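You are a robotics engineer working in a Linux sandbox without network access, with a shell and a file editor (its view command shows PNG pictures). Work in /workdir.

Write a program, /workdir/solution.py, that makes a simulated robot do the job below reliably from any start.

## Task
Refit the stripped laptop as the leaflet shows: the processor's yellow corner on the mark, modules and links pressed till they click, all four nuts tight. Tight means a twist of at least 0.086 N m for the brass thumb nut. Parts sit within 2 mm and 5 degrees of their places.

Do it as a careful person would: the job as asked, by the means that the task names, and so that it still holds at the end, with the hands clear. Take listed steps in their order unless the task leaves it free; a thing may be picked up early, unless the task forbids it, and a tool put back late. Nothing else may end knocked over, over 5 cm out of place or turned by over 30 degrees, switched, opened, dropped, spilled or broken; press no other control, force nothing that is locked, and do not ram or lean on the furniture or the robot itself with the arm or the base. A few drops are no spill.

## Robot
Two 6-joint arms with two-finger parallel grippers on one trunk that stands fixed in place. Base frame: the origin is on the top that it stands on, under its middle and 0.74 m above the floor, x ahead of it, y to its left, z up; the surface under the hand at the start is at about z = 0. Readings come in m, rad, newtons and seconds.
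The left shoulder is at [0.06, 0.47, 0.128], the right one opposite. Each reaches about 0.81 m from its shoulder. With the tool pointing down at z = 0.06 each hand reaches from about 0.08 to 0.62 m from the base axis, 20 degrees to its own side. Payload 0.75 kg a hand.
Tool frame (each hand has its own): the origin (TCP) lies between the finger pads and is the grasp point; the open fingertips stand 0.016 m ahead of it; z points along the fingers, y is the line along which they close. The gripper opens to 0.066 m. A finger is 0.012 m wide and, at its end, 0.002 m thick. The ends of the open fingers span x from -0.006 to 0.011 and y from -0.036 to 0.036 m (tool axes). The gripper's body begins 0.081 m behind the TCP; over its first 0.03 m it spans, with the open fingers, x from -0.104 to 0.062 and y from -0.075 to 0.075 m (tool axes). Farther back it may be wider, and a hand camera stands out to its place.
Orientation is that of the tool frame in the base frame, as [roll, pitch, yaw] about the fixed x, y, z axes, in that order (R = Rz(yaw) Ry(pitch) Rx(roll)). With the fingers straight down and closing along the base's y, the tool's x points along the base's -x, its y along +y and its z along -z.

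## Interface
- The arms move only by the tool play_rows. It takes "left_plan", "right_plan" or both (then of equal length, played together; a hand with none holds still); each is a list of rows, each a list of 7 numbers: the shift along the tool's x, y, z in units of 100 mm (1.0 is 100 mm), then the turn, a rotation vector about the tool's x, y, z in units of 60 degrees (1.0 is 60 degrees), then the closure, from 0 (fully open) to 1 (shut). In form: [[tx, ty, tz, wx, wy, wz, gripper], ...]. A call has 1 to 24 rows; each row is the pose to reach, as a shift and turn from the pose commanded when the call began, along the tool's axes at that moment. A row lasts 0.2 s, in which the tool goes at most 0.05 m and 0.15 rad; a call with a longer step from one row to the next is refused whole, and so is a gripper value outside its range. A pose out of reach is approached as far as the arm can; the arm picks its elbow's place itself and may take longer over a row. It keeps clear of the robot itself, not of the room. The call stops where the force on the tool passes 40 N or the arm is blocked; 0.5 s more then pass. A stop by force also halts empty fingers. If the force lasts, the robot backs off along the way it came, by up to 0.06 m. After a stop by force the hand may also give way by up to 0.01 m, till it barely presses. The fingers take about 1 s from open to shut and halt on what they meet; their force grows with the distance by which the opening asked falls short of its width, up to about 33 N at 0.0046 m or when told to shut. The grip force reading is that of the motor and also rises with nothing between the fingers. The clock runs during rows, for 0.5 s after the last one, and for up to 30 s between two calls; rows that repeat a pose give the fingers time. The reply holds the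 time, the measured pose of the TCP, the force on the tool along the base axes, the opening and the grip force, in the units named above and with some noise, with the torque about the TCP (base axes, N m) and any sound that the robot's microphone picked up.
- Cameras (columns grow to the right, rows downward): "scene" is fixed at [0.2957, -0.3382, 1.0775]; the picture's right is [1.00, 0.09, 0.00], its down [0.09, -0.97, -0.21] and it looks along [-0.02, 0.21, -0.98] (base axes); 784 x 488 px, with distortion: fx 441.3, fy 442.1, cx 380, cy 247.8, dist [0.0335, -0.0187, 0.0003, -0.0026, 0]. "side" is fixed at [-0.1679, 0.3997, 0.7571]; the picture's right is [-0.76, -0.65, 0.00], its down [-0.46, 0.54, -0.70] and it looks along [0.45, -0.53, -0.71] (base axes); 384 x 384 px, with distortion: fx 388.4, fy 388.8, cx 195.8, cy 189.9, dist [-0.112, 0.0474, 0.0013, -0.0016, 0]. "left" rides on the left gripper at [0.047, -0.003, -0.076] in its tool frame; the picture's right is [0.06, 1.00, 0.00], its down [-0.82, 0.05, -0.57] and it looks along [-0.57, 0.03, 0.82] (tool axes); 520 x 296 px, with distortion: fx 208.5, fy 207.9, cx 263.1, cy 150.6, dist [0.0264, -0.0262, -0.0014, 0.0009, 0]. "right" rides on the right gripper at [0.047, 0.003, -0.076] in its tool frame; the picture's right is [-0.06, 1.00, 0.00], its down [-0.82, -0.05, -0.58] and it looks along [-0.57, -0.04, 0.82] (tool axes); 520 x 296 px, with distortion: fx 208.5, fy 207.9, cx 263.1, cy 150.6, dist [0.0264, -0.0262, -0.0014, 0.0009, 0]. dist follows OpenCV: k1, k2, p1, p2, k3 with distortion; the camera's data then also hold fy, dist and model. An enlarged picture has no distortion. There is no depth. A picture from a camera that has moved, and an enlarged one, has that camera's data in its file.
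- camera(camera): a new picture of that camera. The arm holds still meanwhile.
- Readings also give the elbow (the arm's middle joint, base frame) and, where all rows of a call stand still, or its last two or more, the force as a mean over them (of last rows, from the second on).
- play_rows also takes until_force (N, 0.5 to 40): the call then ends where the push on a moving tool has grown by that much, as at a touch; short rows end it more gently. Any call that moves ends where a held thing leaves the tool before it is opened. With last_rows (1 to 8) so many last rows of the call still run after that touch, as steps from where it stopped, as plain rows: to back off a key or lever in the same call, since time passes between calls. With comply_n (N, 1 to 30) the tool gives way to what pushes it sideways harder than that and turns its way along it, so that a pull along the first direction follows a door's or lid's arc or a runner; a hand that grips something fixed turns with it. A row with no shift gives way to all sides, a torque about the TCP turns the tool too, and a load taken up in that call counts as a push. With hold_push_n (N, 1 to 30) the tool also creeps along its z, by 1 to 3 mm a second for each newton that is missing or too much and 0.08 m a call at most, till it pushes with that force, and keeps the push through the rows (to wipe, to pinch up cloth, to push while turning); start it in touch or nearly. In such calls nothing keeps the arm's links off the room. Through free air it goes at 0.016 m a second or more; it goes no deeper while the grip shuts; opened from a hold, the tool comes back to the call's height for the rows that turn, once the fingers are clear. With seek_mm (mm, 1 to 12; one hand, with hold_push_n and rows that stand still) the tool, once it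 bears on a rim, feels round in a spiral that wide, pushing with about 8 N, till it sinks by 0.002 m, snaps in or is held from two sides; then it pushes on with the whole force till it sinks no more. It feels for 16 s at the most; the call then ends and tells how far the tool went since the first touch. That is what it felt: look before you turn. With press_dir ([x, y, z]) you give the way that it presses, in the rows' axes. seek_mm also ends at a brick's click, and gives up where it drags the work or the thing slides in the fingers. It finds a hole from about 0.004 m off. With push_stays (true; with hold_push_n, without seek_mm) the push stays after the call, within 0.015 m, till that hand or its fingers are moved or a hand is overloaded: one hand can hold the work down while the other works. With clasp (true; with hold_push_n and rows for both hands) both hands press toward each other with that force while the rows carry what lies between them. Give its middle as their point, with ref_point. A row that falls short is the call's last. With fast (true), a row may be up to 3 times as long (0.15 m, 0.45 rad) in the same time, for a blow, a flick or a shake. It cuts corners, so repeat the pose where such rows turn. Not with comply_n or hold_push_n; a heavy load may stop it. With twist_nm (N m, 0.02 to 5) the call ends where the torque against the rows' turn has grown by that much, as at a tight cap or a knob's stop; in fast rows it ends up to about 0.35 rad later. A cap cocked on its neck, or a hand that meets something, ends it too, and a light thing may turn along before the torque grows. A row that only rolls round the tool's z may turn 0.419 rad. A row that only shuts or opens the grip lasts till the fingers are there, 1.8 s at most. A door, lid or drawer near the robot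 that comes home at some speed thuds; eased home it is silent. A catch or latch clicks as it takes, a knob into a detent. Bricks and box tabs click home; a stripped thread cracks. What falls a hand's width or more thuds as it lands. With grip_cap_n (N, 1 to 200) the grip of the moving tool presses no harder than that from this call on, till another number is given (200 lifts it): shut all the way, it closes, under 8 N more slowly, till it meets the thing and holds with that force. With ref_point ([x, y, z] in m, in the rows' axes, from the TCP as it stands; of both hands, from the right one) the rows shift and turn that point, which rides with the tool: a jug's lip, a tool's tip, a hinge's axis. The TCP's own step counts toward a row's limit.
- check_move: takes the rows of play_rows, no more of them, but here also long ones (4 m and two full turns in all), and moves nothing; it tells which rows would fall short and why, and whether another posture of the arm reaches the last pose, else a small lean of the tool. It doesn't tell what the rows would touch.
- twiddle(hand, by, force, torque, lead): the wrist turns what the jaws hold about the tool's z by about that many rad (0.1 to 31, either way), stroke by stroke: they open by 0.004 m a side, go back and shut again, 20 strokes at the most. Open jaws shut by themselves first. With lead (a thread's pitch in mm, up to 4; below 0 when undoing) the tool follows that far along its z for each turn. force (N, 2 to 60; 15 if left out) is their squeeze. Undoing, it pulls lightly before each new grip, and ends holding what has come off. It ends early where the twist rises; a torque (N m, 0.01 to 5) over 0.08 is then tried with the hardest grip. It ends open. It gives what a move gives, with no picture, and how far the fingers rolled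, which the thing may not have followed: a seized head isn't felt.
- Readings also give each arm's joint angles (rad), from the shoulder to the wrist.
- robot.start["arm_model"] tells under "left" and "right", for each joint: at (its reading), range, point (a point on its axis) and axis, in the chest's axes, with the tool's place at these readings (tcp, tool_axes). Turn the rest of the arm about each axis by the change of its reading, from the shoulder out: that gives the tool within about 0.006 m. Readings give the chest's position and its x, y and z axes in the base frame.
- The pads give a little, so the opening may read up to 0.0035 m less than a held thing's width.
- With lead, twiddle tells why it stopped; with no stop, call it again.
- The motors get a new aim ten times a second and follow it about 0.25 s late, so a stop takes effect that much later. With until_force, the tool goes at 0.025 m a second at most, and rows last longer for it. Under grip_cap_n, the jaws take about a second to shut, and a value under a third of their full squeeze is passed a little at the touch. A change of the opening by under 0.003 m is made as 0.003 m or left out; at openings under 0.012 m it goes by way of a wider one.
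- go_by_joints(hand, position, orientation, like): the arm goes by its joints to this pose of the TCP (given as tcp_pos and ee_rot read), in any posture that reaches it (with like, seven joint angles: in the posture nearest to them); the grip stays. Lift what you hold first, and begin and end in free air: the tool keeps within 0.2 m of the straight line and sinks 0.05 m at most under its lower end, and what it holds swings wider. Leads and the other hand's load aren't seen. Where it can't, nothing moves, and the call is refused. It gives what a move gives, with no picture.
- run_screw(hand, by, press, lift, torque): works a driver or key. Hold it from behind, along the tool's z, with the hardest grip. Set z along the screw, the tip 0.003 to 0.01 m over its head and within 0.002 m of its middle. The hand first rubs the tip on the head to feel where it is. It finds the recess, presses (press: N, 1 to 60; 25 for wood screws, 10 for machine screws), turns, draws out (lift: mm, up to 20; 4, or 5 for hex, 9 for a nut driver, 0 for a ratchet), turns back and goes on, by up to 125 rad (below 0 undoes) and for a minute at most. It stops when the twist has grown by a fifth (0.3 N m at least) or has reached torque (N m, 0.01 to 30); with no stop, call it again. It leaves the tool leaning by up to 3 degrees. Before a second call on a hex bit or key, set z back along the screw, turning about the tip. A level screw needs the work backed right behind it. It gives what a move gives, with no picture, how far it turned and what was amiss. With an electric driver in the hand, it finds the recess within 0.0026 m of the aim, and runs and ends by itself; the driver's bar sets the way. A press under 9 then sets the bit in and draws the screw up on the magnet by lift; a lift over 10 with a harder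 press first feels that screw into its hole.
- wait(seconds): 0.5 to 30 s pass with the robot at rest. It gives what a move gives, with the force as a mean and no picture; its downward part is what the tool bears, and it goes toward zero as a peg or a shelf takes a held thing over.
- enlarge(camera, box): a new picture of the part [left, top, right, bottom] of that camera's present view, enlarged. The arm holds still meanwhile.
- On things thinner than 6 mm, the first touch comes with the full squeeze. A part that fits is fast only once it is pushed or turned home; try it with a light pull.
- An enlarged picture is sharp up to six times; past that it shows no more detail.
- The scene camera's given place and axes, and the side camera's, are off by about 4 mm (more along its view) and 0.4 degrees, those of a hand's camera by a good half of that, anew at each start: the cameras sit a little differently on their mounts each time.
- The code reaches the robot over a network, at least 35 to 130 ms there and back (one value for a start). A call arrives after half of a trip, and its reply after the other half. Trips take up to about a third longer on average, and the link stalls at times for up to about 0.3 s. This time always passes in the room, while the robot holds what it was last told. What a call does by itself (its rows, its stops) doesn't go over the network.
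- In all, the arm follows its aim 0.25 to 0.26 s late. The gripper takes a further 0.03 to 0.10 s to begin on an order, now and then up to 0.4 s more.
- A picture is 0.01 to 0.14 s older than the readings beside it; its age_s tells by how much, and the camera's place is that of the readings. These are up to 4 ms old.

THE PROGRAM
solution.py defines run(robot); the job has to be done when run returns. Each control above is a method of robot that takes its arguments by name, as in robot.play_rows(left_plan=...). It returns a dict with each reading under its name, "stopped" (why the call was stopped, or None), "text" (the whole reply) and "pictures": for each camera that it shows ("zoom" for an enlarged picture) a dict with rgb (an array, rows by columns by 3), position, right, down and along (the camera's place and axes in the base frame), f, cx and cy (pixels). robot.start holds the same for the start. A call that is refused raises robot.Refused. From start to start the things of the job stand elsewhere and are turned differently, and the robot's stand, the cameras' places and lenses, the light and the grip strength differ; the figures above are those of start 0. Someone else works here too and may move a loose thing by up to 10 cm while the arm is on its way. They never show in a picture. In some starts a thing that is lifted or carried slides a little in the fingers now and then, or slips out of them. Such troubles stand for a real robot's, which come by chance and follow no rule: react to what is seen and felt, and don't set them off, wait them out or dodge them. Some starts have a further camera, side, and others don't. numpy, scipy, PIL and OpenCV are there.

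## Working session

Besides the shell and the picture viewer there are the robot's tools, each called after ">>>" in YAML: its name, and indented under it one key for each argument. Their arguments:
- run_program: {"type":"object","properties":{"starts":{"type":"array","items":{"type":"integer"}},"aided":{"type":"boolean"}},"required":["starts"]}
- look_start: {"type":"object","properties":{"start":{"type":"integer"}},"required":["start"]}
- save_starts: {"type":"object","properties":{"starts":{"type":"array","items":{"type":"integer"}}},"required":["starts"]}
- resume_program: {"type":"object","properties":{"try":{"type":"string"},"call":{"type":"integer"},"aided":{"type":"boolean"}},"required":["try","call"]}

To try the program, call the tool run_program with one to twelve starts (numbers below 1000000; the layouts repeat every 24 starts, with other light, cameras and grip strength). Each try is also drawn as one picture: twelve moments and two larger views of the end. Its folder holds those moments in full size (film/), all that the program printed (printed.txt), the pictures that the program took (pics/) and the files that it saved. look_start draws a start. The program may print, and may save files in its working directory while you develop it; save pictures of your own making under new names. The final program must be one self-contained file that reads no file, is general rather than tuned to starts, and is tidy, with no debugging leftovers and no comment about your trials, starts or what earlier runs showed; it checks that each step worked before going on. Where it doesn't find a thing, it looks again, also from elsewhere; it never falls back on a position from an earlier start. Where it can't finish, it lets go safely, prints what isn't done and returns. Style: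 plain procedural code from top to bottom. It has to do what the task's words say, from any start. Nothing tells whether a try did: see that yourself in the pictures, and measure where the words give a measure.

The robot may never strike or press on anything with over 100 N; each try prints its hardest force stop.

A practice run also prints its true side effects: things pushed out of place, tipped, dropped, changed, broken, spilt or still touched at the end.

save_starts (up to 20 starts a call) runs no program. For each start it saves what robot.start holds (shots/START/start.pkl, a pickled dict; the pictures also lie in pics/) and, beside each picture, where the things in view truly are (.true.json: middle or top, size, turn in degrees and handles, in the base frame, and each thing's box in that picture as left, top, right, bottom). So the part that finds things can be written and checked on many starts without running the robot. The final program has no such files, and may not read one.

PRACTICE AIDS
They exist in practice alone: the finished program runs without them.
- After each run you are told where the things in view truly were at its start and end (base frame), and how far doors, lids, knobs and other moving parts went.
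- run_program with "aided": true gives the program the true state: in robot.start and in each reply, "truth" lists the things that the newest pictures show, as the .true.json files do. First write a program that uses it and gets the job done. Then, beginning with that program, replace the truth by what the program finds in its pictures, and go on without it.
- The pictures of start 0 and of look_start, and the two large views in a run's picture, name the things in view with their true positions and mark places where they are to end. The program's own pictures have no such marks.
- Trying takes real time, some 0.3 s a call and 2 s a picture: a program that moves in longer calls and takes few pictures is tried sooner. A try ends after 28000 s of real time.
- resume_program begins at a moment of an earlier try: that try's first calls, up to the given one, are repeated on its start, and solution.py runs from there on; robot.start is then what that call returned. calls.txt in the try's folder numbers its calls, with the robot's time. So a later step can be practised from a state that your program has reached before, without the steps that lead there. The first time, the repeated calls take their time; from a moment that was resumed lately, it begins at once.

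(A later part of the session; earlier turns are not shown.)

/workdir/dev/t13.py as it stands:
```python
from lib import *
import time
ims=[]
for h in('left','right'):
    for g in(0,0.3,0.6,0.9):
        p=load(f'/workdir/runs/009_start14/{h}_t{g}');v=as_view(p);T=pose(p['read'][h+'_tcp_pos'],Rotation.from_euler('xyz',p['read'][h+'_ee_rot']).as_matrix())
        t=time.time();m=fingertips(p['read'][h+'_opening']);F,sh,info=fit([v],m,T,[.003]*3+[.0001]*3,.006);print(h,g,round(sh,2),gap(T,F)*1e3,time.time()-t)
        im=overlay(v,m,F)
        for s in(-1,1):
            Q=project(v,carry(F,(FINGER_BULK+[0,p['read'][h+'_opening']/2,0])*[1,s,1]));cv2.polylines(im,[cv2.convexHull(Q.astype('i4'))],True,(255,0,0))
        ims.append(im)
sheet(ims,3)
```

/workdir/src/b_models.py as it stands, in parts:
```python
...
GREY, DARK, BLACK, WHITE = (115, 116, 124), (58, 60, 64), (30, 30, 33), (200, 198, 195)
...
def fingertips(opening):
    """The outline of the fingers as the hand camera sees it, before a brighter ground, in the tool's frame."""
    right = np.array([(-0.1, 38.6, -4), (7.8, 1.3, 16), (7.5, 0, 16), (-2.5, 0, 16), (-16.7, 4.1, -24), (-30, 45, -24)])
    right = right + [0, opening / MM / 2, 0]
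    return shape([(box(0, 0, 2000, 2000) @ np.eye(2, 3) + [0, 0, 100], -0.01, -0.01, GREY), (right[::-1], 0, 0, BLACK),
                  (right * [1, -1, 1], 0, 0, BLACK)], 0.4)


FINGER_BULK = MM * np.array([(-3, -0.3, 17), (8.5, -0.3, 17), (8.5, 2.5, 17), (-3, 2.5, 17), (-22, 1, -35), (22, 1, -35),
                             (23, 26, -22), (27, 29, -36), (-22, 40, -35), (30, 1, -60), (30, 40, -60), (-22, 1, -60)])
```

View /tmp/a.png

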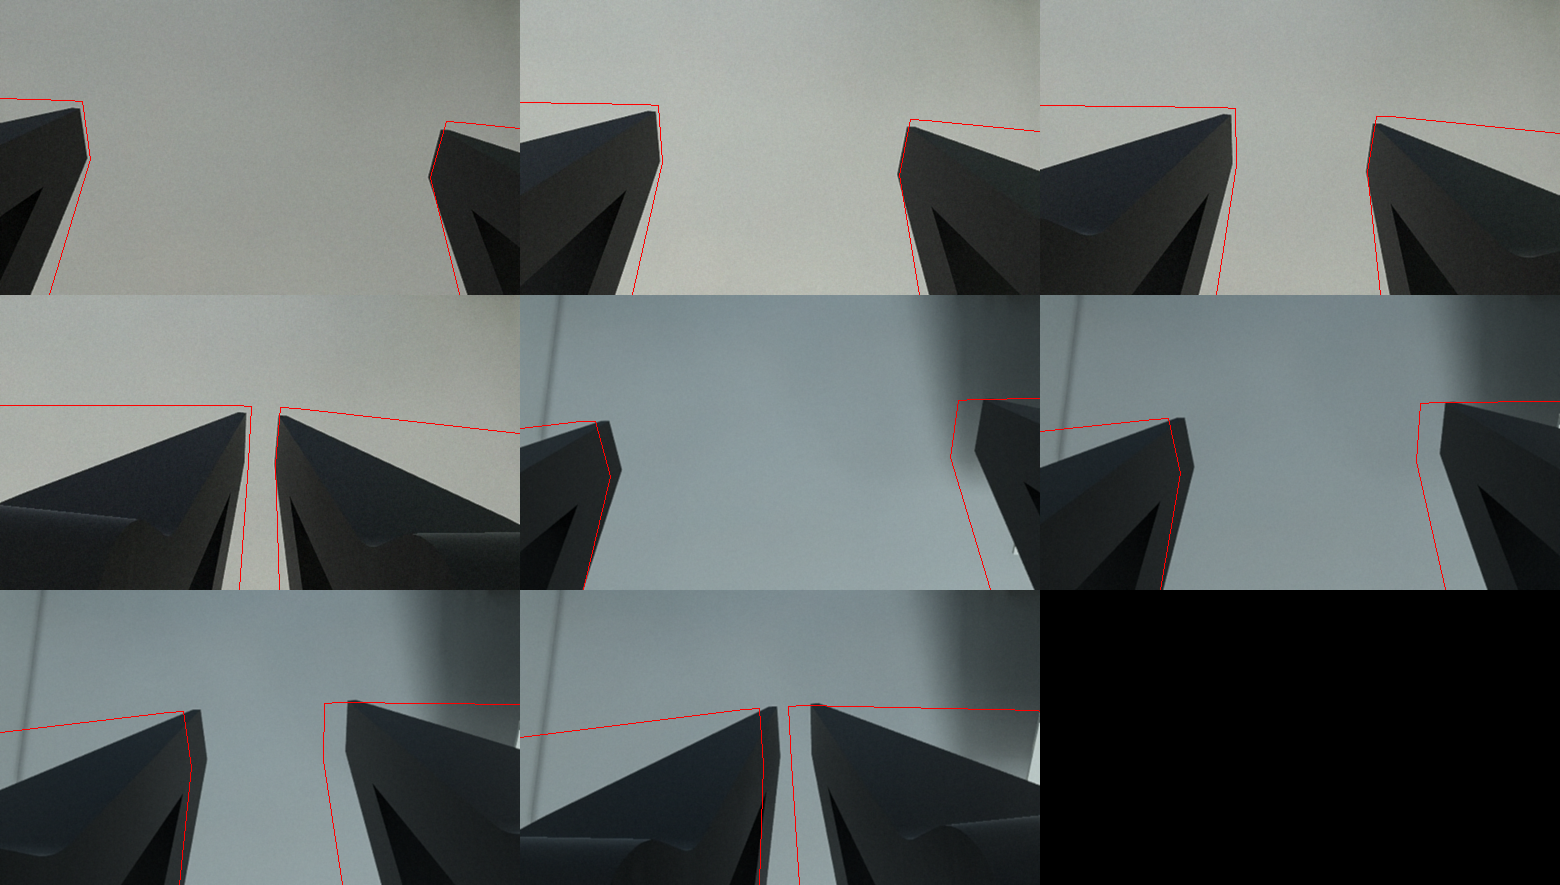

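```bash
cd /workdir && python3 - <<'EOF'
s=open('src/b_models.py').read()
s=s.replace('''(right[::-1], 0, 0, BLACK),
                  (right * [1, -1, 1], 0, 0, BLACK)], 0.4)''','''(right, 0, 0, BLACK),
                  (right[::-1] * [1, -1, 1], 0, 0, BLACK)], 0.4)''')
s=s[:s.index('FINGER_BULK')]+'''FINGER_BULK = MM * np.array([(-2.7, 0, 16.2), (7.8, 0, 16.2), (8.2, 1.5, 16.2), (-16.7, 3.7, -24), (-22, 3.7, -50),
                             (3, 38.6, -4), (8, 60, -16), (-22, 60, -50)])
'''
open('src/b_models.py','w').write(s)
EOF
cd dev && sed -i 's/sheet(ims,3)/\nfor g in(0,0.3,0.6,0.9):\n    p=load(f"\/workdir\/runs\/009_start14\/right_f{g}");v=as_view(p);im=p["rgb"].copy()\n    F2=pose(p["read"][h+"_tcp_pos"],Rotation.from_euler("xyz",p["read"][h+"_ee_rot"]).as_matrix())@inverse(T)@F\n    for s in(-1,1): cv2.polylines(im,[cv2.convexHull(project(v,carry(F2,(FINGER_BULK+[0,p["read"][h+"_opening"]\/2,0])*[1,s,1])).astype("i4"))],True,(255,0,0))\n    ims.append(im)\nsheet(ims,3)/' t13.py && python3 t13.py
```

```text
left 0 0.79 [-0.74 -0.7   1.77 -0.01  0.    0.01] 0.11192178726196289
left 0.3 0.68 [-0.73 -0.56  2.01 -0.    0.    0.  ] 0.11175107955932617
left 0.6 0.67 [-0.8  -0.63  2.48 -0.01  0.    0.01] 0.11430978775024414
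left 0.9 0.75 [-1.25 -0.59  2.84  0.01 -0.01 -0.02] 0.11630010604858398
right 0 0.73 [ 1.57  3.22 -0.6  -0.02  0.01  0.03] 0.10970067977905273
right 0.3 0.61 [ 1.54  3.42 -0.3  -0.02  0.    0.02] 0.11417198181152344
right 0.6 0.6 [ 1.7   3.47  0.5  -0.01 -0.    0.  ] 0.11607074737548828
right 0.9 0.64 [ 1.28  3.43 -0.23 -0.01  0.01  0.  ] 0.12429666519165039
```

View /tmp/a.png

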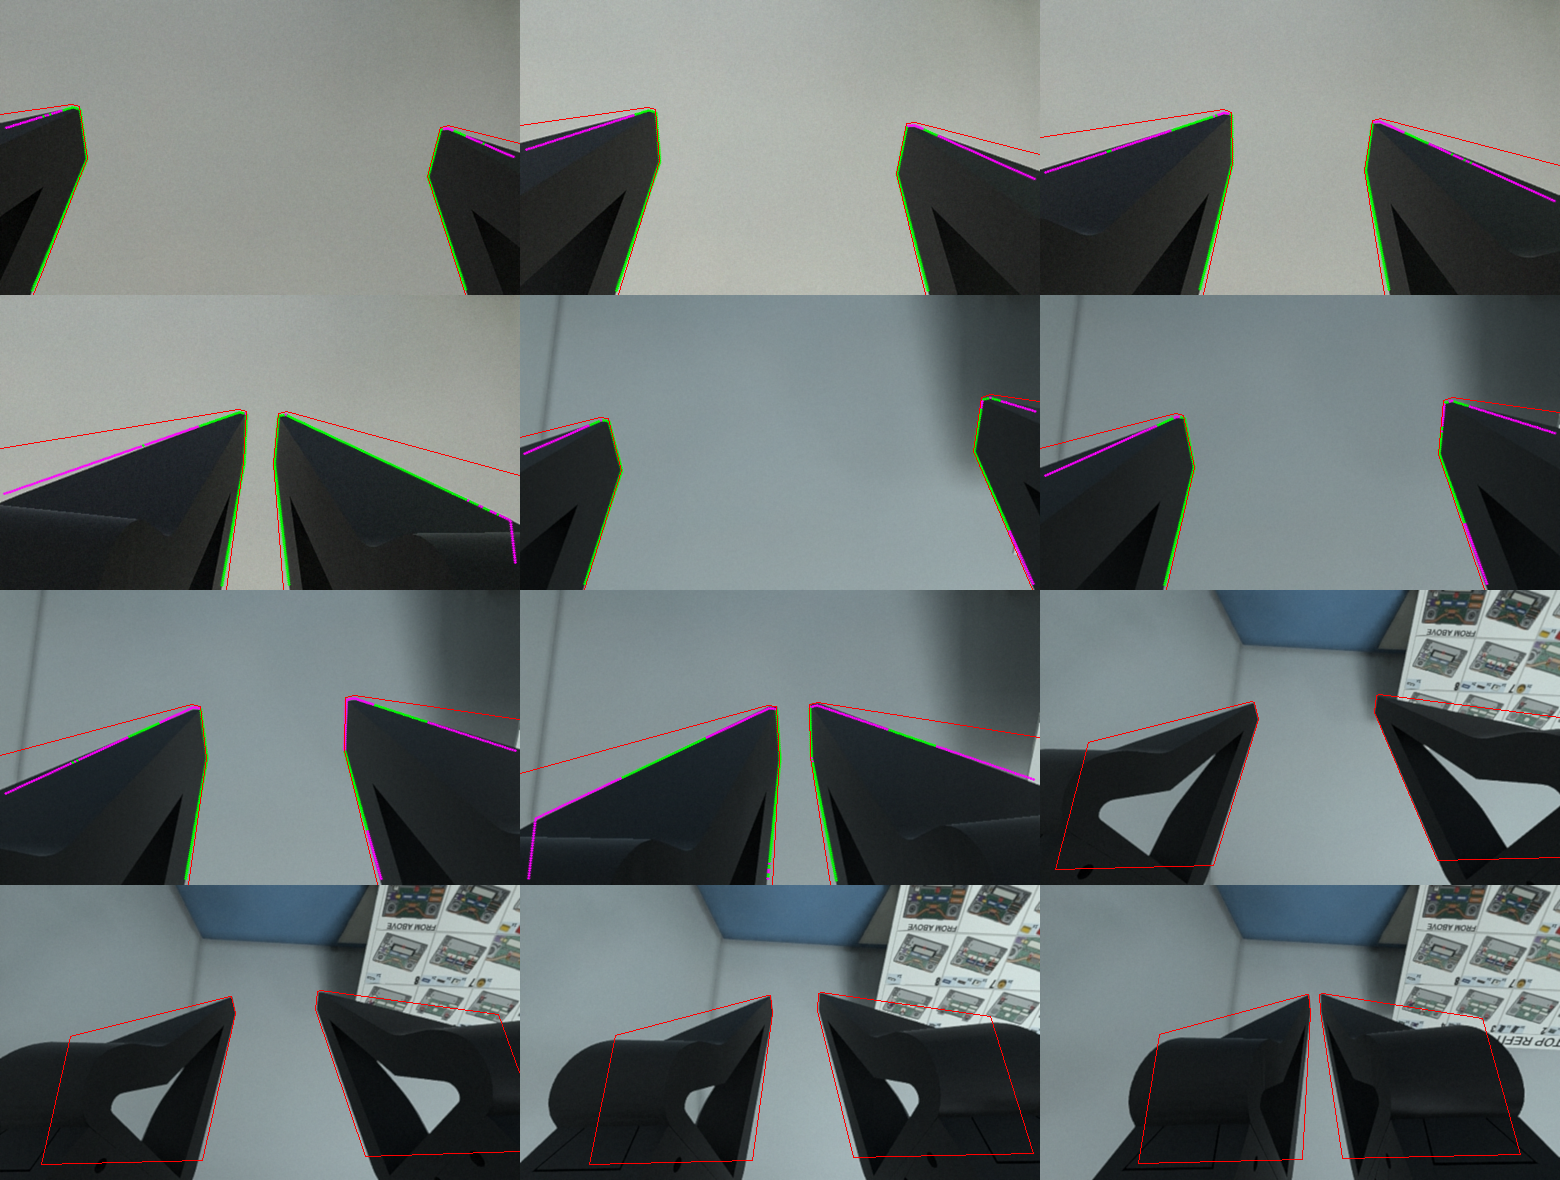

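```bash
cd /workdir && ls && cat mk.sh && ls dev src runs && wc -l src/* dev/*.py
```

```text
dev
mk.sh
pics
runs
shots
solution.py
src
start0
tab.py
#!/bin/bash
cat "$@" > /workdir/solution.py
dev:
arm.py
ba.py
e1.py
e2.py
e3.py
e4.py
e5.py
kin.py
lib.py
lib0.py
mont.py
ortho.py
par.py
plot.py
sceneT.pkl
t1.py
t10.py
t11.py
t12.py
t13.py
t2.py
t3.py
t4.py
t5.py
t6.py
t7.py
t8.py
t9.py
val.json
val2.json
wrist.pkl
wrist2.pkl

runs:
003_start14
004_start14
005_start14
006_start14
007_start14
008_start0
008_start2
008_start8
009_start14
010_start14
011_start14
012_start14
013_start14
014_start14

src:
a_vision.py
b_models.py
  329 src/a_vision.py
  121 src/b_models.py
   52 dev/arm.py
   52 dev/ba.py
   25 dev/e1.py
   15 dev/e2.py
   36 dev/e3.py
   22 dev/e4.py
   13 dev/e5.py
   12 dev/kin.py
   20 dev/lib.py
   97 dev/lib0.py
    9 dev/mont.py
   25 dev/ortho.py
   96 dev/par.py
   17 dev/plot.py
   12 dev/t1.py
   19 dev/t10.py
   13 dev/t11.py
   34 dev/t12.py
   18 dev/t13.py
   16 dev/t2.py
   17 dev/t3.py
   25 dev/t4.py
   26 dev/t5.py
   22 dev/t6.py
   31 dev/t7.py
   33 dev/t8.py
   30 dev/t9.py
 1237 total
```

```bash
cd /workdir && cat src/a_vision.py
```

```text
import cv2
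import numpy as np
from scipy.spatial.transform import Rotation

MM = 0.001
DEG = np.pi / 180


# ------------------------------------------------------------------ poses

def pose(place=(0, 0, 0), turn=(0, 0, 0)):
    """A 4 x 4 pose from a place and a rotation vector or matrix."""
    out = np.eye(4)
    turn = np.asarray(turn, float)
    out[:3, :3] = turn if turn.ndim == 2 else cv2.Rodrigues(turn)[0]
    out[:3, 3] = place
    return out


def inverse(a):
    return pose(-a[:3, :3].T @ a[:3, 3], a[:3, :3].T)


def carry(a, points):
    return np.asarray(points, float) @ a[:3, :3].T + a[:3, 3]


def turn_of(a):
    return Rotation.from_matrix(a[:3, :3]).as_rotvec()


def gap(a, b):
    """Shift and turn that lead from pose a to pose b, in a's axes."""
    between = inverse(a) @ b
    return np.r_[between[:3, 3], turn_of(between)]


def heading(a):
    return np.arctan2(a[1, 0] - a[0, 1], a[0, 0] + a[1, 1])


def tilt_of(a):
    return np.arccos(np.clip(a[2, 2], -1, 1))


def norm(v):
    return float(np.linalg.norm(v))


# ------------------------------------------------------------------ shapes

def box(u, v, wide, deep, corner=0.0):
    """Outline of a rectangle, with round corners if asked."""
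    arc = np.linspace(0, np.pi / 2, 4) if corner else np.zeros(1)
    points = []
    for k, (a, b) in enumerate([(1, 1), (-1, 1), (-1, -1), (1, -1)]):
        middle = np.array([u + a * (wide / 2 - corner), v + b * (deep / 2 - corner)])
        points += [middle + corner * np.array([np.cos(t), np.sin(t)]) for t in arc + k * np.pi / 2]
    return np.array(points)


def disc(u, v, radius, deep=None, start=0, end=360):
    """Outline of a circle or ellipse, or a stretch of it."""
    t = np.radians(np.arange(start, min(end + 1, start + 360), 7.5))
    return np.c_[u + radius * np.cos(t), v + (deep or radius) * np.sin(t)]


def shape(prisms, spacing=1.0):
    """A model from (outline, foot, top, colour) prisms in mm, with points spaced along its edges.

    A colour with a fourth number is that of a shiny face, which may look like anything."""
    solids, samples = [], []
    for k, (outline, foot, top, colour) in enumerate(sorted(prisms, key=lambda p: p[2])):
        ring = np.pad(np.r_[outline, outline[:1]], [(0, 0), (0, 3 - len(outline[0]))]).astype(float)
        run = np.r_[0, np.cumsum(np.linalg.norm(np.diff(ring, axis=0), axis=1))]
        count = max(6, round(run[-1] / spacing))
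        along = (np.arange(count) + 0.5) * run[-1] / count
        side = np.searchsorted(run, along) - 1
        way = (ring[side + 1] - ring[side]) / (run[side + 1] - run[side])[:, None]
        spot = ring[side] + way * (along - run[side])[:, None]
        for level, face in [(top, 2 * k)] + [(foot, 2 * k + 1)] * int(top - foot > 2.5):
            samples.append(np.c_[(spot + [0, 0, level]) * MM, way, np.full(count, face)])
        cuts = np.unique(np.r_[run[:-1], np.arange(0, run[-1] - 1, 20.0)])
        fine = np.array([np.interp(cuts, run, axis) for axis in ring.T]).T
        solids.append(((fine + [0, 0, foot]) * MM, (fine + [0, 0, top]) * MM, colour))
    samples = np.vstack(samples)
    points = np.vstack([level for s in solids for level in s[:2]])
    return {"solids": solids, "points": samples[:, :3], "ways": samples[:, 3:6], "faces": samples[:, 6].astype(int),
            "colours": np.array([c for s in solids for c in (s[2][:3], np.multiply(s[2][:3], 0.55))], float),
            "shiny": np.repeat([len(s[2]) > 3 for s in solids], 2),
            "low": points.min(axis=0), "high": points.max(axis=0)}


# ------------------------------------------------------------------ pictures

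def as_view(picture):
    """A picture without distortion, with its camera's pose."""
    axes = np.array([picture["right"], picture["down"], picture["along"]], float).T
    return {"rgb": np.asarray(picture["rgb"], np.float32), "f": float(picture["f"]),
            "centre": np.array([picture["cx"], picture["cy"]], float) - 0.5,
            "pose": pose(picture["position"], Rotation.from_matrix(axes).as_matrix())}


def shrunk(view, times):
    if times <= 1:
        return view
    rgb = view["rgb"][:view["rgb"].shape[0] // times * times, :view["rgb"].shape[1] // times * times]
    rgb = cv2.resize(rgb, None, fx=1 / times, fy=1 / times, interpolation=cv2.INTER_AREA)
    return dict(view, rgb=rgb, f=view["f"] / times, centre=(view["centre"] + 0.5) / times - 0.5)


def pixels(view, seen):
    """Pixels of points given in the camera's frame."""
    return seen[..., :2] / np.maximum(seen[..., 2:], 0.004) * view["f"] + view["centre"]


def project(view, points):
    return pixels(view, carry(inverse(view["pose"]), points))


def sample(image, where, outside=0):
    where = np.asarray(where, np.float32)
    return cv2.remap(image, where[..., 0], where[..., 1], cv2.INTER_LINEAR, borderValue=outside)


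def fill(canvas, outline, value):
    cv2.fillPoly(canvas, [np.round(np.clip(outline, -8000, 8000) * 16).astype(np.int32)], int(value), shift=4)


def paint(view, model, place, canvas=None, value=None):
    """Which face of the model each pixel shows (-1: none); with value, its silhouette in that value."""
    if canvas is None:
        canvas = np.full(view["rgb"].shape[:2], -1, np.int16)
    seen_from = inverse(view["pose"]) @ place
    size = np.array(canvas.shape[::-1])
    for k, (foot, top, _) in enumerate(model["solids"]):
        upper = carry(seen_from, top)
        if upper[:, 2].max() < 0.004:
            continue
        upper = pixels(view, upper)
        lower = pixels(view, carry(seen_from, foot))
        both = np.r_[upper, lower]
        if (both.max(axis=0) < 0).any() or (both.min(axis=0) > size).any():
            continue
        if top[0, 2] > foot[0, 2]:
            wall = 2 * k + 1 if value is None else value
            along, drop = np.roll(upper, -1, axis=0) - upper, lower - upper
            for i in np.flatnonzero(along[:, 0] * drop[:, 1] > along[:, 1] * drop[:, 0]):
                j = (i + 1) % len(upper)
                fill(canvas, np.array([upper[i], upper[j], lower[j], lower[i]]), wall)
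        fill(canvas, upper, 2 * k if value is None else value)
    return canvas


def visible_edges(view, model, place, covers):
    """The model's edge points that the view should show, with the faces on both sides of each."""
    faces = paint(view, model, place)
    hidden = np.zeros(faces.shape, np.int16)
    for other, other_place in covers:
        paint(view, other, other_place, hidden, 1)
    for points in view.get("blind", ()):
        fill(hidden, cv2.convexHull(pixels(view, points).astype(np.float32))[:, 0], 1)
    faces[cv2.dilate(hidden, np.ones((7, 7), np.uint8)) > 0] = -2
    seen_from = inverse(view["pose"]) @ place
    seen = carry(seen_from, model["points"])
    spot = pixels(view, seen)
    way = pixels(view, seen + 1e-4 * model["ways"] @ seen_from[:3, :3].T) - spot
    out = np.c_[-way[:, 1], way[:, 0]] / (np.linalg.norm(way, axis=1, keepdims=True) + 1e-12)
    keep = np.flatnonzero((seen[:, 2] > 0.02) & (spot > 4).all(axis=1)
                          & (spot < np.array(faces.shape[::-1]) - 5).all(axis=1))

    def face_at(offset):
        at = np.round(spot[keep] + offset * out[keep]).astype(int)
        return faces[at[:, 1], at[:, 0]]

    own = model["faces"][keep]
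    inner, outer, beyond = face_at(-1.7), face_at(1.7), face_at(3.0)
    outer = np.where(outer == own + 1, np.where(own % 2, outer, beyond), outer)
    good = (inner == own) & (outer != own) & (outer != -2) & (beyond != -2)
    return keep[good], spot[keep[good]], out[keep[good]], inner[good], outer[good]


def edge_matches(view, model, place, covers, reach):
    """For each visible edge point: where across the edge the picture has steps, and how well each suits."""
    index, spot, out, inner, outer = visible_edges(view, model, place, covers)
    colours = np.log(model["colours"] + 12)
    step = colours[inner] - colours[outer]
    size = np.linalg.norm(step, axis=1)
    known = (outer >= 0) & ~model["shiny"][inner] & ~model["shiny"][outer]
    use = np.flatnonzero(~known | (size > 0.3))
    use = use[np.linspace(0, len(use) - 1, min(len(use), 900)).astype(int)]
    if len(use) < 6:
        return None
    index, spot, out, inner, outer, step, size, known = [a[use] for a in (index, spot, out, inner, outer, step, size, known)]
    offsets = np.arange(-reach - 2, reach + 2.1, 0.5)
    line = spot[:, None] + offsets[None, :, None] * out[:, None]
    aside = np.c_[-out[:, 1], out[:, 0]][:, None]
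    profile = sum(sample(view["rgb"], line + k * aside) for k in (-1, 0, 1)) / 3
    inside = ((line >= 0) & (line <= np.array(view["rgb"].shape[1::-1]) - 1)).all(axis=2)
    slope = np.linalg.norm(profile[:, 1:-3] + profile[:, :-4] - profile[:, 3:-1] - profile[:, 4:], axis=2)
    before, here, after = slope[:, 1:-3], slope[:, 2:-2], slope[:, 3:-1]
    peak = (here > before) & (here >= after) & inside[:, :-8] & inside[:, 8:]
    shift = offsets[4:-4] + 0.25 * (after - before) / np.maximum(2 * here - before - after, 1e-6) * peak
    found = np.log(profile[:, :-8] + 12) - np.log(profile[:, 8:] + 12)
    strength = np.linalg.norm(found, axis=2)
    agree = np.einsum("mlc,mc->ml", found, step / (size[:, None] + 1e-9)) / (strength + 1e-9)
    wanted = np.where(known, np.clip(0.45 * size, 0.15, 1.0), 0.35)[:, None]
    suits = np.clip(strength / wanted - 0.25, 0, 1) * np.where(known[:, None], np.clip(agree, 0, 1) ** 3, 0.8) * peak
    weight = np.where(inner % 2 == 1, 0.3, np.where(outer == inner + 1, 0.5, 1.0))
    return {"view": view, "index": index, "points": model["points"][index], "spot": spot, "out": out,
            "shift": shift, "suits": suits, "weight": weight}


def edge_terms(match, place, spread):
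    """Residuals in pixels, their weights and their derivatives by a shift and turn in the model's axes."""
    view = match["view"]
    seen_from = inverse(view["pose"]) @ place
    seen = carry(seen_from, match["points"])
    moved = np.einsum("mi,mi->m", pixels(view, seen) - match["spot"], match["out"])
    off = match["shift"] - moved[:, None]
    score = match["suits"] / (1 + (off / spread) ** 2) ** 2
    best = (np.arange(len(off)), score.argmax(axis=1))
    pull = np.c_[match["out"], -np.einsum("mi,mi->m", match["out"], seen[:, :2]) / seen[:, 2]] * view["f"] / seen[:, 2:]
    pull = pull @ seen_from[:3, :3]
    return off[best], score[best] * match["weight"], np.c_[pull, np.cross(match["points"], pull)]


def fit(views, model, guess, doubt, search, covers=(), prior=None):
    """Fit the model's edges to the views.

    doubt: how far the pose may be from prior (else from guess), as shifts and turns in the model's axes,
    or as their covariance.
    search: how far (m) an edge may lie from where the guess puts it.
    Returns the pose, the share of the edges that were found, and the pose's information matrix."""
    place, prior = guess, guess if prior is None else prior
    stiffness = np.linalg.inv(doubt if np.ndim(doubt) == 2 else np.diag(np.square(doubt)))
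    share, knowledge = 0.0, np.zeros((6, 6))
    for reach_m in [search / 2.2 ** k for k in range(4) if search / 2.2 ** k > 0.5 * MM] + [0.0, 0.0]:
        matches = []
        for view in views:
            distance = max(0.08, min(view["pose"][2, 3] / 0.8, norm(view["pose"][:3, 3] - place[:3, 3])))
            reach = max(2.5, reach_m * view["f"] / distance)
            times = int(np.ceil(reach / 9))
            match = edge_matches(shrunk(view, times), model, place, covers, np.ceil(reach / times))
            if match:
                matches.append((match, reach / times))
        if not matches:
            return guess, 0.0, np.zeros((6, 6))
        for narrowing in (1.0, 0.7, 0.5, 0.35, 0.25, 0.25):
            knowledge, drive, hits, total = np.zeros((6, 6)), np.zeros(6), 0.0, 0.0
            for match, reach in matches:
                spread = max(0.8, reach * narrowing)
                off, weight, slope = edge_terms(match, place, spread)
                hits += (np.minimum(2 * weight, match["weight"])).sum()
                total += match["weight"].sum()
                weight = weight / spread ** 2 * min(1.0, 300 / len(off))
                knowledge += slope.T @ (slope * weight[:, None])
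                drive += slope.T @ (off * weight)
            change = np.linalg.solve(knowledge + stiffness, drive + stiffness @ gap(place, prior))
            place = place @ pose(change[:3], change[3:])
            share = hits / (total + 10)
    return place, share, knowledge


def plan_view(view, middle, reach, grain):
    """The view as seen on the level plane through middle, up to reach (x, y) from it, at grain metres a pixel."""
    half = np.ceil(np.asarray(reach) / grain).astype(int)
    eye = view["pose"][:3, 3]
    plan = {"pose": pose(eye, np.diag([1.0, -1.0, -1.0])), "f": (eye[2] - middle[2]) / grain,
            "centre": half + (eye[:2] - middle[:2]) * [1, -1] / grain}
    columns, rows = np.meshgrid(np.arange(-half[0], half[0] + 1), np.arange(-half[1], half[1] + 1))
    plan["ground"] = middle + np.stack([columns, -rows, 0 * rows], axis=-1) * grain
    source = shrunk(view, int(grain * view["f"] / norm(eye - middle)))
    where = project(source, plan["ground"])
    plan["rgb"] = sample(source["rgb"], where)
    plan["shown"] = ((where > 0) & (where < np.array(source["rgb"].shape[1::-1]) - 1)).all(axis=2)
    return plan


def tints(rgb):
    """Two hue channels and a weak brightness channel."""
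    red, green, blue = np.moveaxis(np.log(np.asarray(rgb, np.float32) + 15), -1, 0)
    return np.stack([red - green, blue - green, (red + green + blue) * 0.17], axis=-1)


def ridges(rgb):
    """The direction of edges as a doubled angle, with a strength that saturates."""
    logs = np.log(rgb + 15)
    across, down = cv2.Sobel(logs, -1, 1, 0, scale=1 / 4), cv2.Sobel(logs, -1, 0, 1, scale=1 / 4)
    doubled = np.stack([(across ** 2 - down ** 2).sum(axis=2), 2 * (across * down).sum(axis=2)], axis=-1)
    return doubled / (np.linalg.norm(doubled, axis=2, keepdims=True) + 0.12)


def likely_places(view, model, rest, reach, turns, count=4):
    """Poses near rest, turned about the vertical, at which the view looks like the model; the likeliest first."""
    size = model["high"] - model["low"]
    grain = max(norm(size[:2]) / 45, 0.7 * MM)
    corners = carry(pose(turn=rest[:3, :3]), [model["low"], model["high"]])
    middle = rest[:3, 3] + [0, 0, corners[:, 2].max()]
    half = int(0.5 * (norm(size) + 2 * norm((model["high"] + model["low"])[:2] / 2)) / grain) + 2
    plan = plan_view(view, middle, np.asarray(reach) * np.ones(2) + half * grain, grain)
    if not plan["shown"].any():
        return []
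    shown = cv2.erode(plan["shown"].astype(np.uint8), np.ones((3, 3), np.uint8))[..., None]
    edges, tint = ridges(plan["rgb"]) * shown, tints(plan["rgb"])
    tint = np.dstack([tint, (tint ** 2).sum(axis=2)])
    offset = plan["centre"] - np.array(shown.shape[1::-1]) // 2 + half
    stamp = {"pose": plan["pose"], "f": plan["f"] * 2, "centre": offset * 2 + 0.5, "rgb": np.zeros((4 * half + 2,) * 2)}
    palette = np.vstack([model["colours"], [[135, 140, 150]]]).astype(np.float32)
    best, best_turn = -9.0, 0.0
    for turn in turns:
        faces = paint(stamp, model, pose(rest[:3, 3], Rotation.from_rotvec([0, 0, turn]).as_matrix() @ rest[:3, :3]))
        rgb = cv2.resize(palette[faces], None, fx=0.5, fy=0.5, interpolation=cv2.INTER_AREA)
        body = cv2.resize((faces >= 0).astype(np.float32), None, fx=0.5, fy=0.5, interpolation=cv2.INTER_AREA) ** 4
        body = (body / body.sum())[..., None]
        outline, wanted = ridges(rgb), tints(rgb)
        score = cv2.matchTemplate(edges, outline / np.linalg.norm(outline, axis=2).sum(), cv2.TM_CCORR)
        unlike = cv2.matchTemplate(tint, np.dstack([-2 * wanted * body, body]), cv2.TM_CCORR) + (wanted ** 2 * body).sum()
        score = score - 0.8 * np.sqrt(np.maximum(unlike, 0) + 0.03)
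        best, best_turn = np.maximum(score, best), np.where(score > best, turn, best_turn)
    best[shown[half:-half, half:-half, 0] == 0] = -9.0
    places = []
    while len(places) < count and best.max() > -0.3:
        row, column = np.unravel_index(best.argmax(), best.shape)
        turn = Rotation.from_rotvec([0, 0, best_turn[row, column]]).as_matrix()
        at = np.r_[plan["ground"][row + half, column + half, :2], rest[2, 3]]
        places.append((pose(at, turn @ rest[:3, :3]), float(best.max())))
        cv2.circle(best, (int(column), int(row)), max(3, int(0.4 * size[:2].min() / grain)), -9.0, -1)
    return places
```

```bash
cd /workdir && cat src/b_models.py
```

```text
# ------------------------------------------------------------------ what the things look like
# Lengths are in mm. u runs to the right and v away from the reader of the leaflet; a part's foot is at height 0.

GREY, DARK, BLACK, WHITE = (115, 116, 124), (58, 60, 64), (30, 30, 33), (200, 198, 195)
GREEN, RED, BLUE, YELLOW, COPPER = (38, 86, 62), (180, 52, 50), (45, 90, 160), (200, 165, 40), (145, 78, 38)
STEEL, BRASS = (140, 140, 150, 1), (180, 140, 50, 1)
FLOOR, BOARD, SOCKET, BOSS, STUD_TIP = 16.0, 18.5, 21.6, 25.6, 35.6
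SINK_STUDS, BATTERY_STUDS = [(33, 46), (-33, 46)], [(101, -70), (-101, -70)]


def decal(outline, height, colour, layer=1):
    return outline, height + 0.02 * layer, height + 0.02 * layer, colour


def ear(u, v, radius, hole, foot, top, colour):
    return [(disc(u, v, radius), foot, top, colour), decal(disc(u, v, hole), top, STEEL)]


def laptop_prisms():
    outer, inner = box(0, 0, 329.8, 227.8, 8.5), box(0, 0, 324.1, 222.1, 5.8)
    board = [(84, 110), (-84, 110), (-84, 30), (-161, 30), (-161, -38), (-12, -38), (-12, -31), (96, -31), (96, 30),
             (84, 30)]
    prisms = [(inner, FLOOR, FLOOR, GREY), (np.r_[outer, outer[:1], inner[:1], inner[::-1]], FLOOR, 20.9, DARK),
              (np.array(board), FLOOR, BOARD, GREEN), (box(0, -23, 22.2, 12), BOARD, SOCKET, RED),
              (box(89, 11, 12, 14.2), BOARD, SOCKET, YELLOW), (box(120, -31, 30.1, 22.1), FLOOR, SOCKET, WHITE),
              (box(0, 62, 37.6, 37.6), BOARD, SOCKET, WHITE)]
    for side in (-1, 1):
        prisms += [decal(disc(120 * side, 66, 27), FLOOR, DARK), decal(box(138 * side, -76, 34, 58, 3), FLOOR, DARK),
                   (box(40 * side, 11, 68.1, 30.1), BOARD, SOCKET, WHITE),
                   (box(-119, 19 * side - 4, 78.1, 22.1), BOARD, SOCKET, WHITE)]
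        prisms += [(box(u * side, 44, 7.8, 7.8, 1), BOARD, 21.4, (85, 85, 88)) for u in (54, 66)]
    for u, v in SINK_STUDS + BATTERY_STUDS:
        prisms += [(disc(u, v, 4), BOARD if v > 0 else FLOOR, BOSS, STEEL), (disc(u, v, 1.8), BOSS, 34.0, STEEL)]
    return prisms


def speaker_prisms(side, mark):
    return [(box(0, 0, 33.7, 57.5, 2.6), 0, 12, DARK), decal(box(0, 26.5, 26, 2.8), 12, mark),
            decal(disc(0, -11.2, 14.6), 12, (85, 87, 82)), decal(disc(0, -11.2, 11.5), 12, (35, 35, 38, 1), 2),
            decal(disc(0, 16, 12.5, 8.8), 12, (35, 35, 38, 1)),
            *ear(8 * side, 33, 4.6, 2, 0, 3.1, mark), *ear(-21 * side, -24, 4.6, 2, 0, 3.1, mark)]


def fan_prisms():
    return [(np.r_[[(28, 31), (-28, 31)], disc(0, 0, 28, start=180)], 0, 12, STEEL), decal(disc(0, 0, 20), 12, BLACK),
            *ear(27, -22, 5, 2, 0, 3.1, (42, 42, 45)), *ear(-27, -22, 5, 2, 0, 3.1, (42, 42, 45))]


def port_prisms():
    return [(box(0, 0, 58, 34, 1.5), 0, 2.6, (85, 48, 135)), (box(-24, 0, 9, 14), 2.6, 5.4, YELLOW),
            (box(19, 9, 19.8, 14.3), 2.6, 9.8, STEEL), (box(19, -9, 19.8, 14.3), 2.6, 9.8, STEEL),
            *ear(13, 21, 4.8, 2, 0, 2.62, BRASS), *ear(-19, -21, 4.8, 2, 0, 2.62, BRASS)]


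def processor_prisms():
    corner = np.array([(0, 0), (7.4, 0), (0, 7.4)])
    return [(box(0, 0, 37.6, 37.6), 0, 1.3, GREEN), (box(0, 0, 29.9, 29.9, 2.5), 1.3, 4.3, STEEL),
            decal(corner - 18.4, 1.3, YELLOW), decal(corner - 14.05, 4.3, YELLOW)]


def sink_prisms():
    u = np.r_[22, np.linspace(32, 98, 13), 146]
    t = np.clip((u - 32) / 66, 0, 1)
    middle, slope = np.c_[u, 4 + 38 * t * t * (3 - 2 * t)], 38 * 6 * t * (1 - t) / 66
    aside = 4.5 * np.c_[-slope, np.ones(len(u))] / np.hypot(slope, 1)[:, None]
    pipe = np.r_[middle - aside, (middle + aside)[::-1]]
    prisms = [(box(0, 0, 44, 44, 2.8), 9.9, 12.3, COPPER), (box(0, 4, 43.6, 19.5, 2), 12.3, 18.6, (40, 41, 44)),
              (pipe, 12.3, 15.8, COPPER), ((pipe * [-1, 1])[::-1], 12.3, 15.8, COPPER)]
    for side in (-1, 1):
        prisms += [(box(119.5 * side, 42.5, 47.5, 9.6), 0, 12.2, BLACK), (box(25 * side, -16, 6, 8), 9.9, 12.35, STEEL),
                   *ear(33 * side, -16, 6.5, 2.4, 9.9, 12.4, STEEL)]
    return prisms


def radio_prisms():
    return [(box(0, 0, 30, 22), 0, 1.2, GREEN), decal(box(13, 0, 3.4, 18.7), 1.2, BRASS),
            (box(-2.2, 0, 23.9, 20.9, 1.2), 1.2, 4.9, WHITE), decal(box(-2.2, -3.9, 7.9, 7.9), 4.9, (100, 100, 100))]


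def drive_prisms():
    return [(box(0, 0, 78, 22), 0, 1.2, (38, 38, 40)), decal(box(37, 0, 3.3, 18.8), 1.2, BRASS),
            (box(-3, 0, 69.3, 22), 1.2, 8, (160, 92, 35)), decal(box(-3, 0, 44.1, 7.1), 8, WHITE)]


def memory_prisms():
    return [(box(0, 0, 68, 30), 0, 1.2, BLUE), decal(box(0, 13, 63, 3.4), 1.2, (130, 120, 110, 1)),
            (box(0, -2.3, 65.5, 24.8, 0.5), 1.2, 5.1, BLUE), decal(box(0, -2, 46, 11.1), 5.1, WHITE)]


def battery_prisms():
    prisms = [(box(0, 0, 183.2, 51.4, 1.8), 0, 13, (52, 52, 55)), decal(box(0, 0, 150.5, 40.3), 13, (175, 175, 172)),
              (box(0, 32, 22, 10), 1.6, 5.5, RED)]
    for side in (-1, 1):
        prisms += [(box(94.5 * side, 0, 7, 9.8), 10.1, 12.9, (52, 52, 55)),
                   *ear(101 * side, 0, 6.5, 2.4, 10.1, 12.95, (52, 52, 55))]
    return prisms


def link_prisms(wide, deep, colour, letter, ink):
    """A link, with the letter O of its print, which tells its ends apart."""
    u, v, radius = letter
    return [(box(0, 0, wide, deep, 1.4), 0, 8, colour), decal(disc(u, v, radius), 8, ink),
            decal(disc(u, v, radius - 0.82), 8, colour, 2)]


def nut_prisms():
    return [(disc(0, 0, 7.5), 0, 9, BRASS), decal(disc(0, 0, 2.3), 9, (50, 45, 35))]


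def fingertips(opening):
    """The outline of the fingers as the hand camera sees it, before a brighter ground, in the tool's frame."""
    right = np.array([(-0.1, 38.6, -4), (7.8, 1.3, 16), (7.5, 0, 16), (-2.5, 0, 16), (-16.7, 4.1, -24), (-30, 45, -24)])
    right = right + [0, opening / MM / 2, 0]
    return shape([(box(0, 0, 2000, 2000) @ np.eye(2, 3) + [0, 0, 100], -0.01, -0.01, GREY), (right, 0, 0, BLACK),
                  (right[::-1] * [1, -1, 1], 0, 0, BLACK)], 0.4)


FINGER_BULK = MM * np.array([(-2.7, 0, 16.2), (7.8, 0, 16.2), (8.2, 1.5, 16.2), (-16.7, 3.7, -24), (-22, 3.7, -50),
                             (3, 38.6, -4), (8, 60, -16), (-22, 60, -50)])
```

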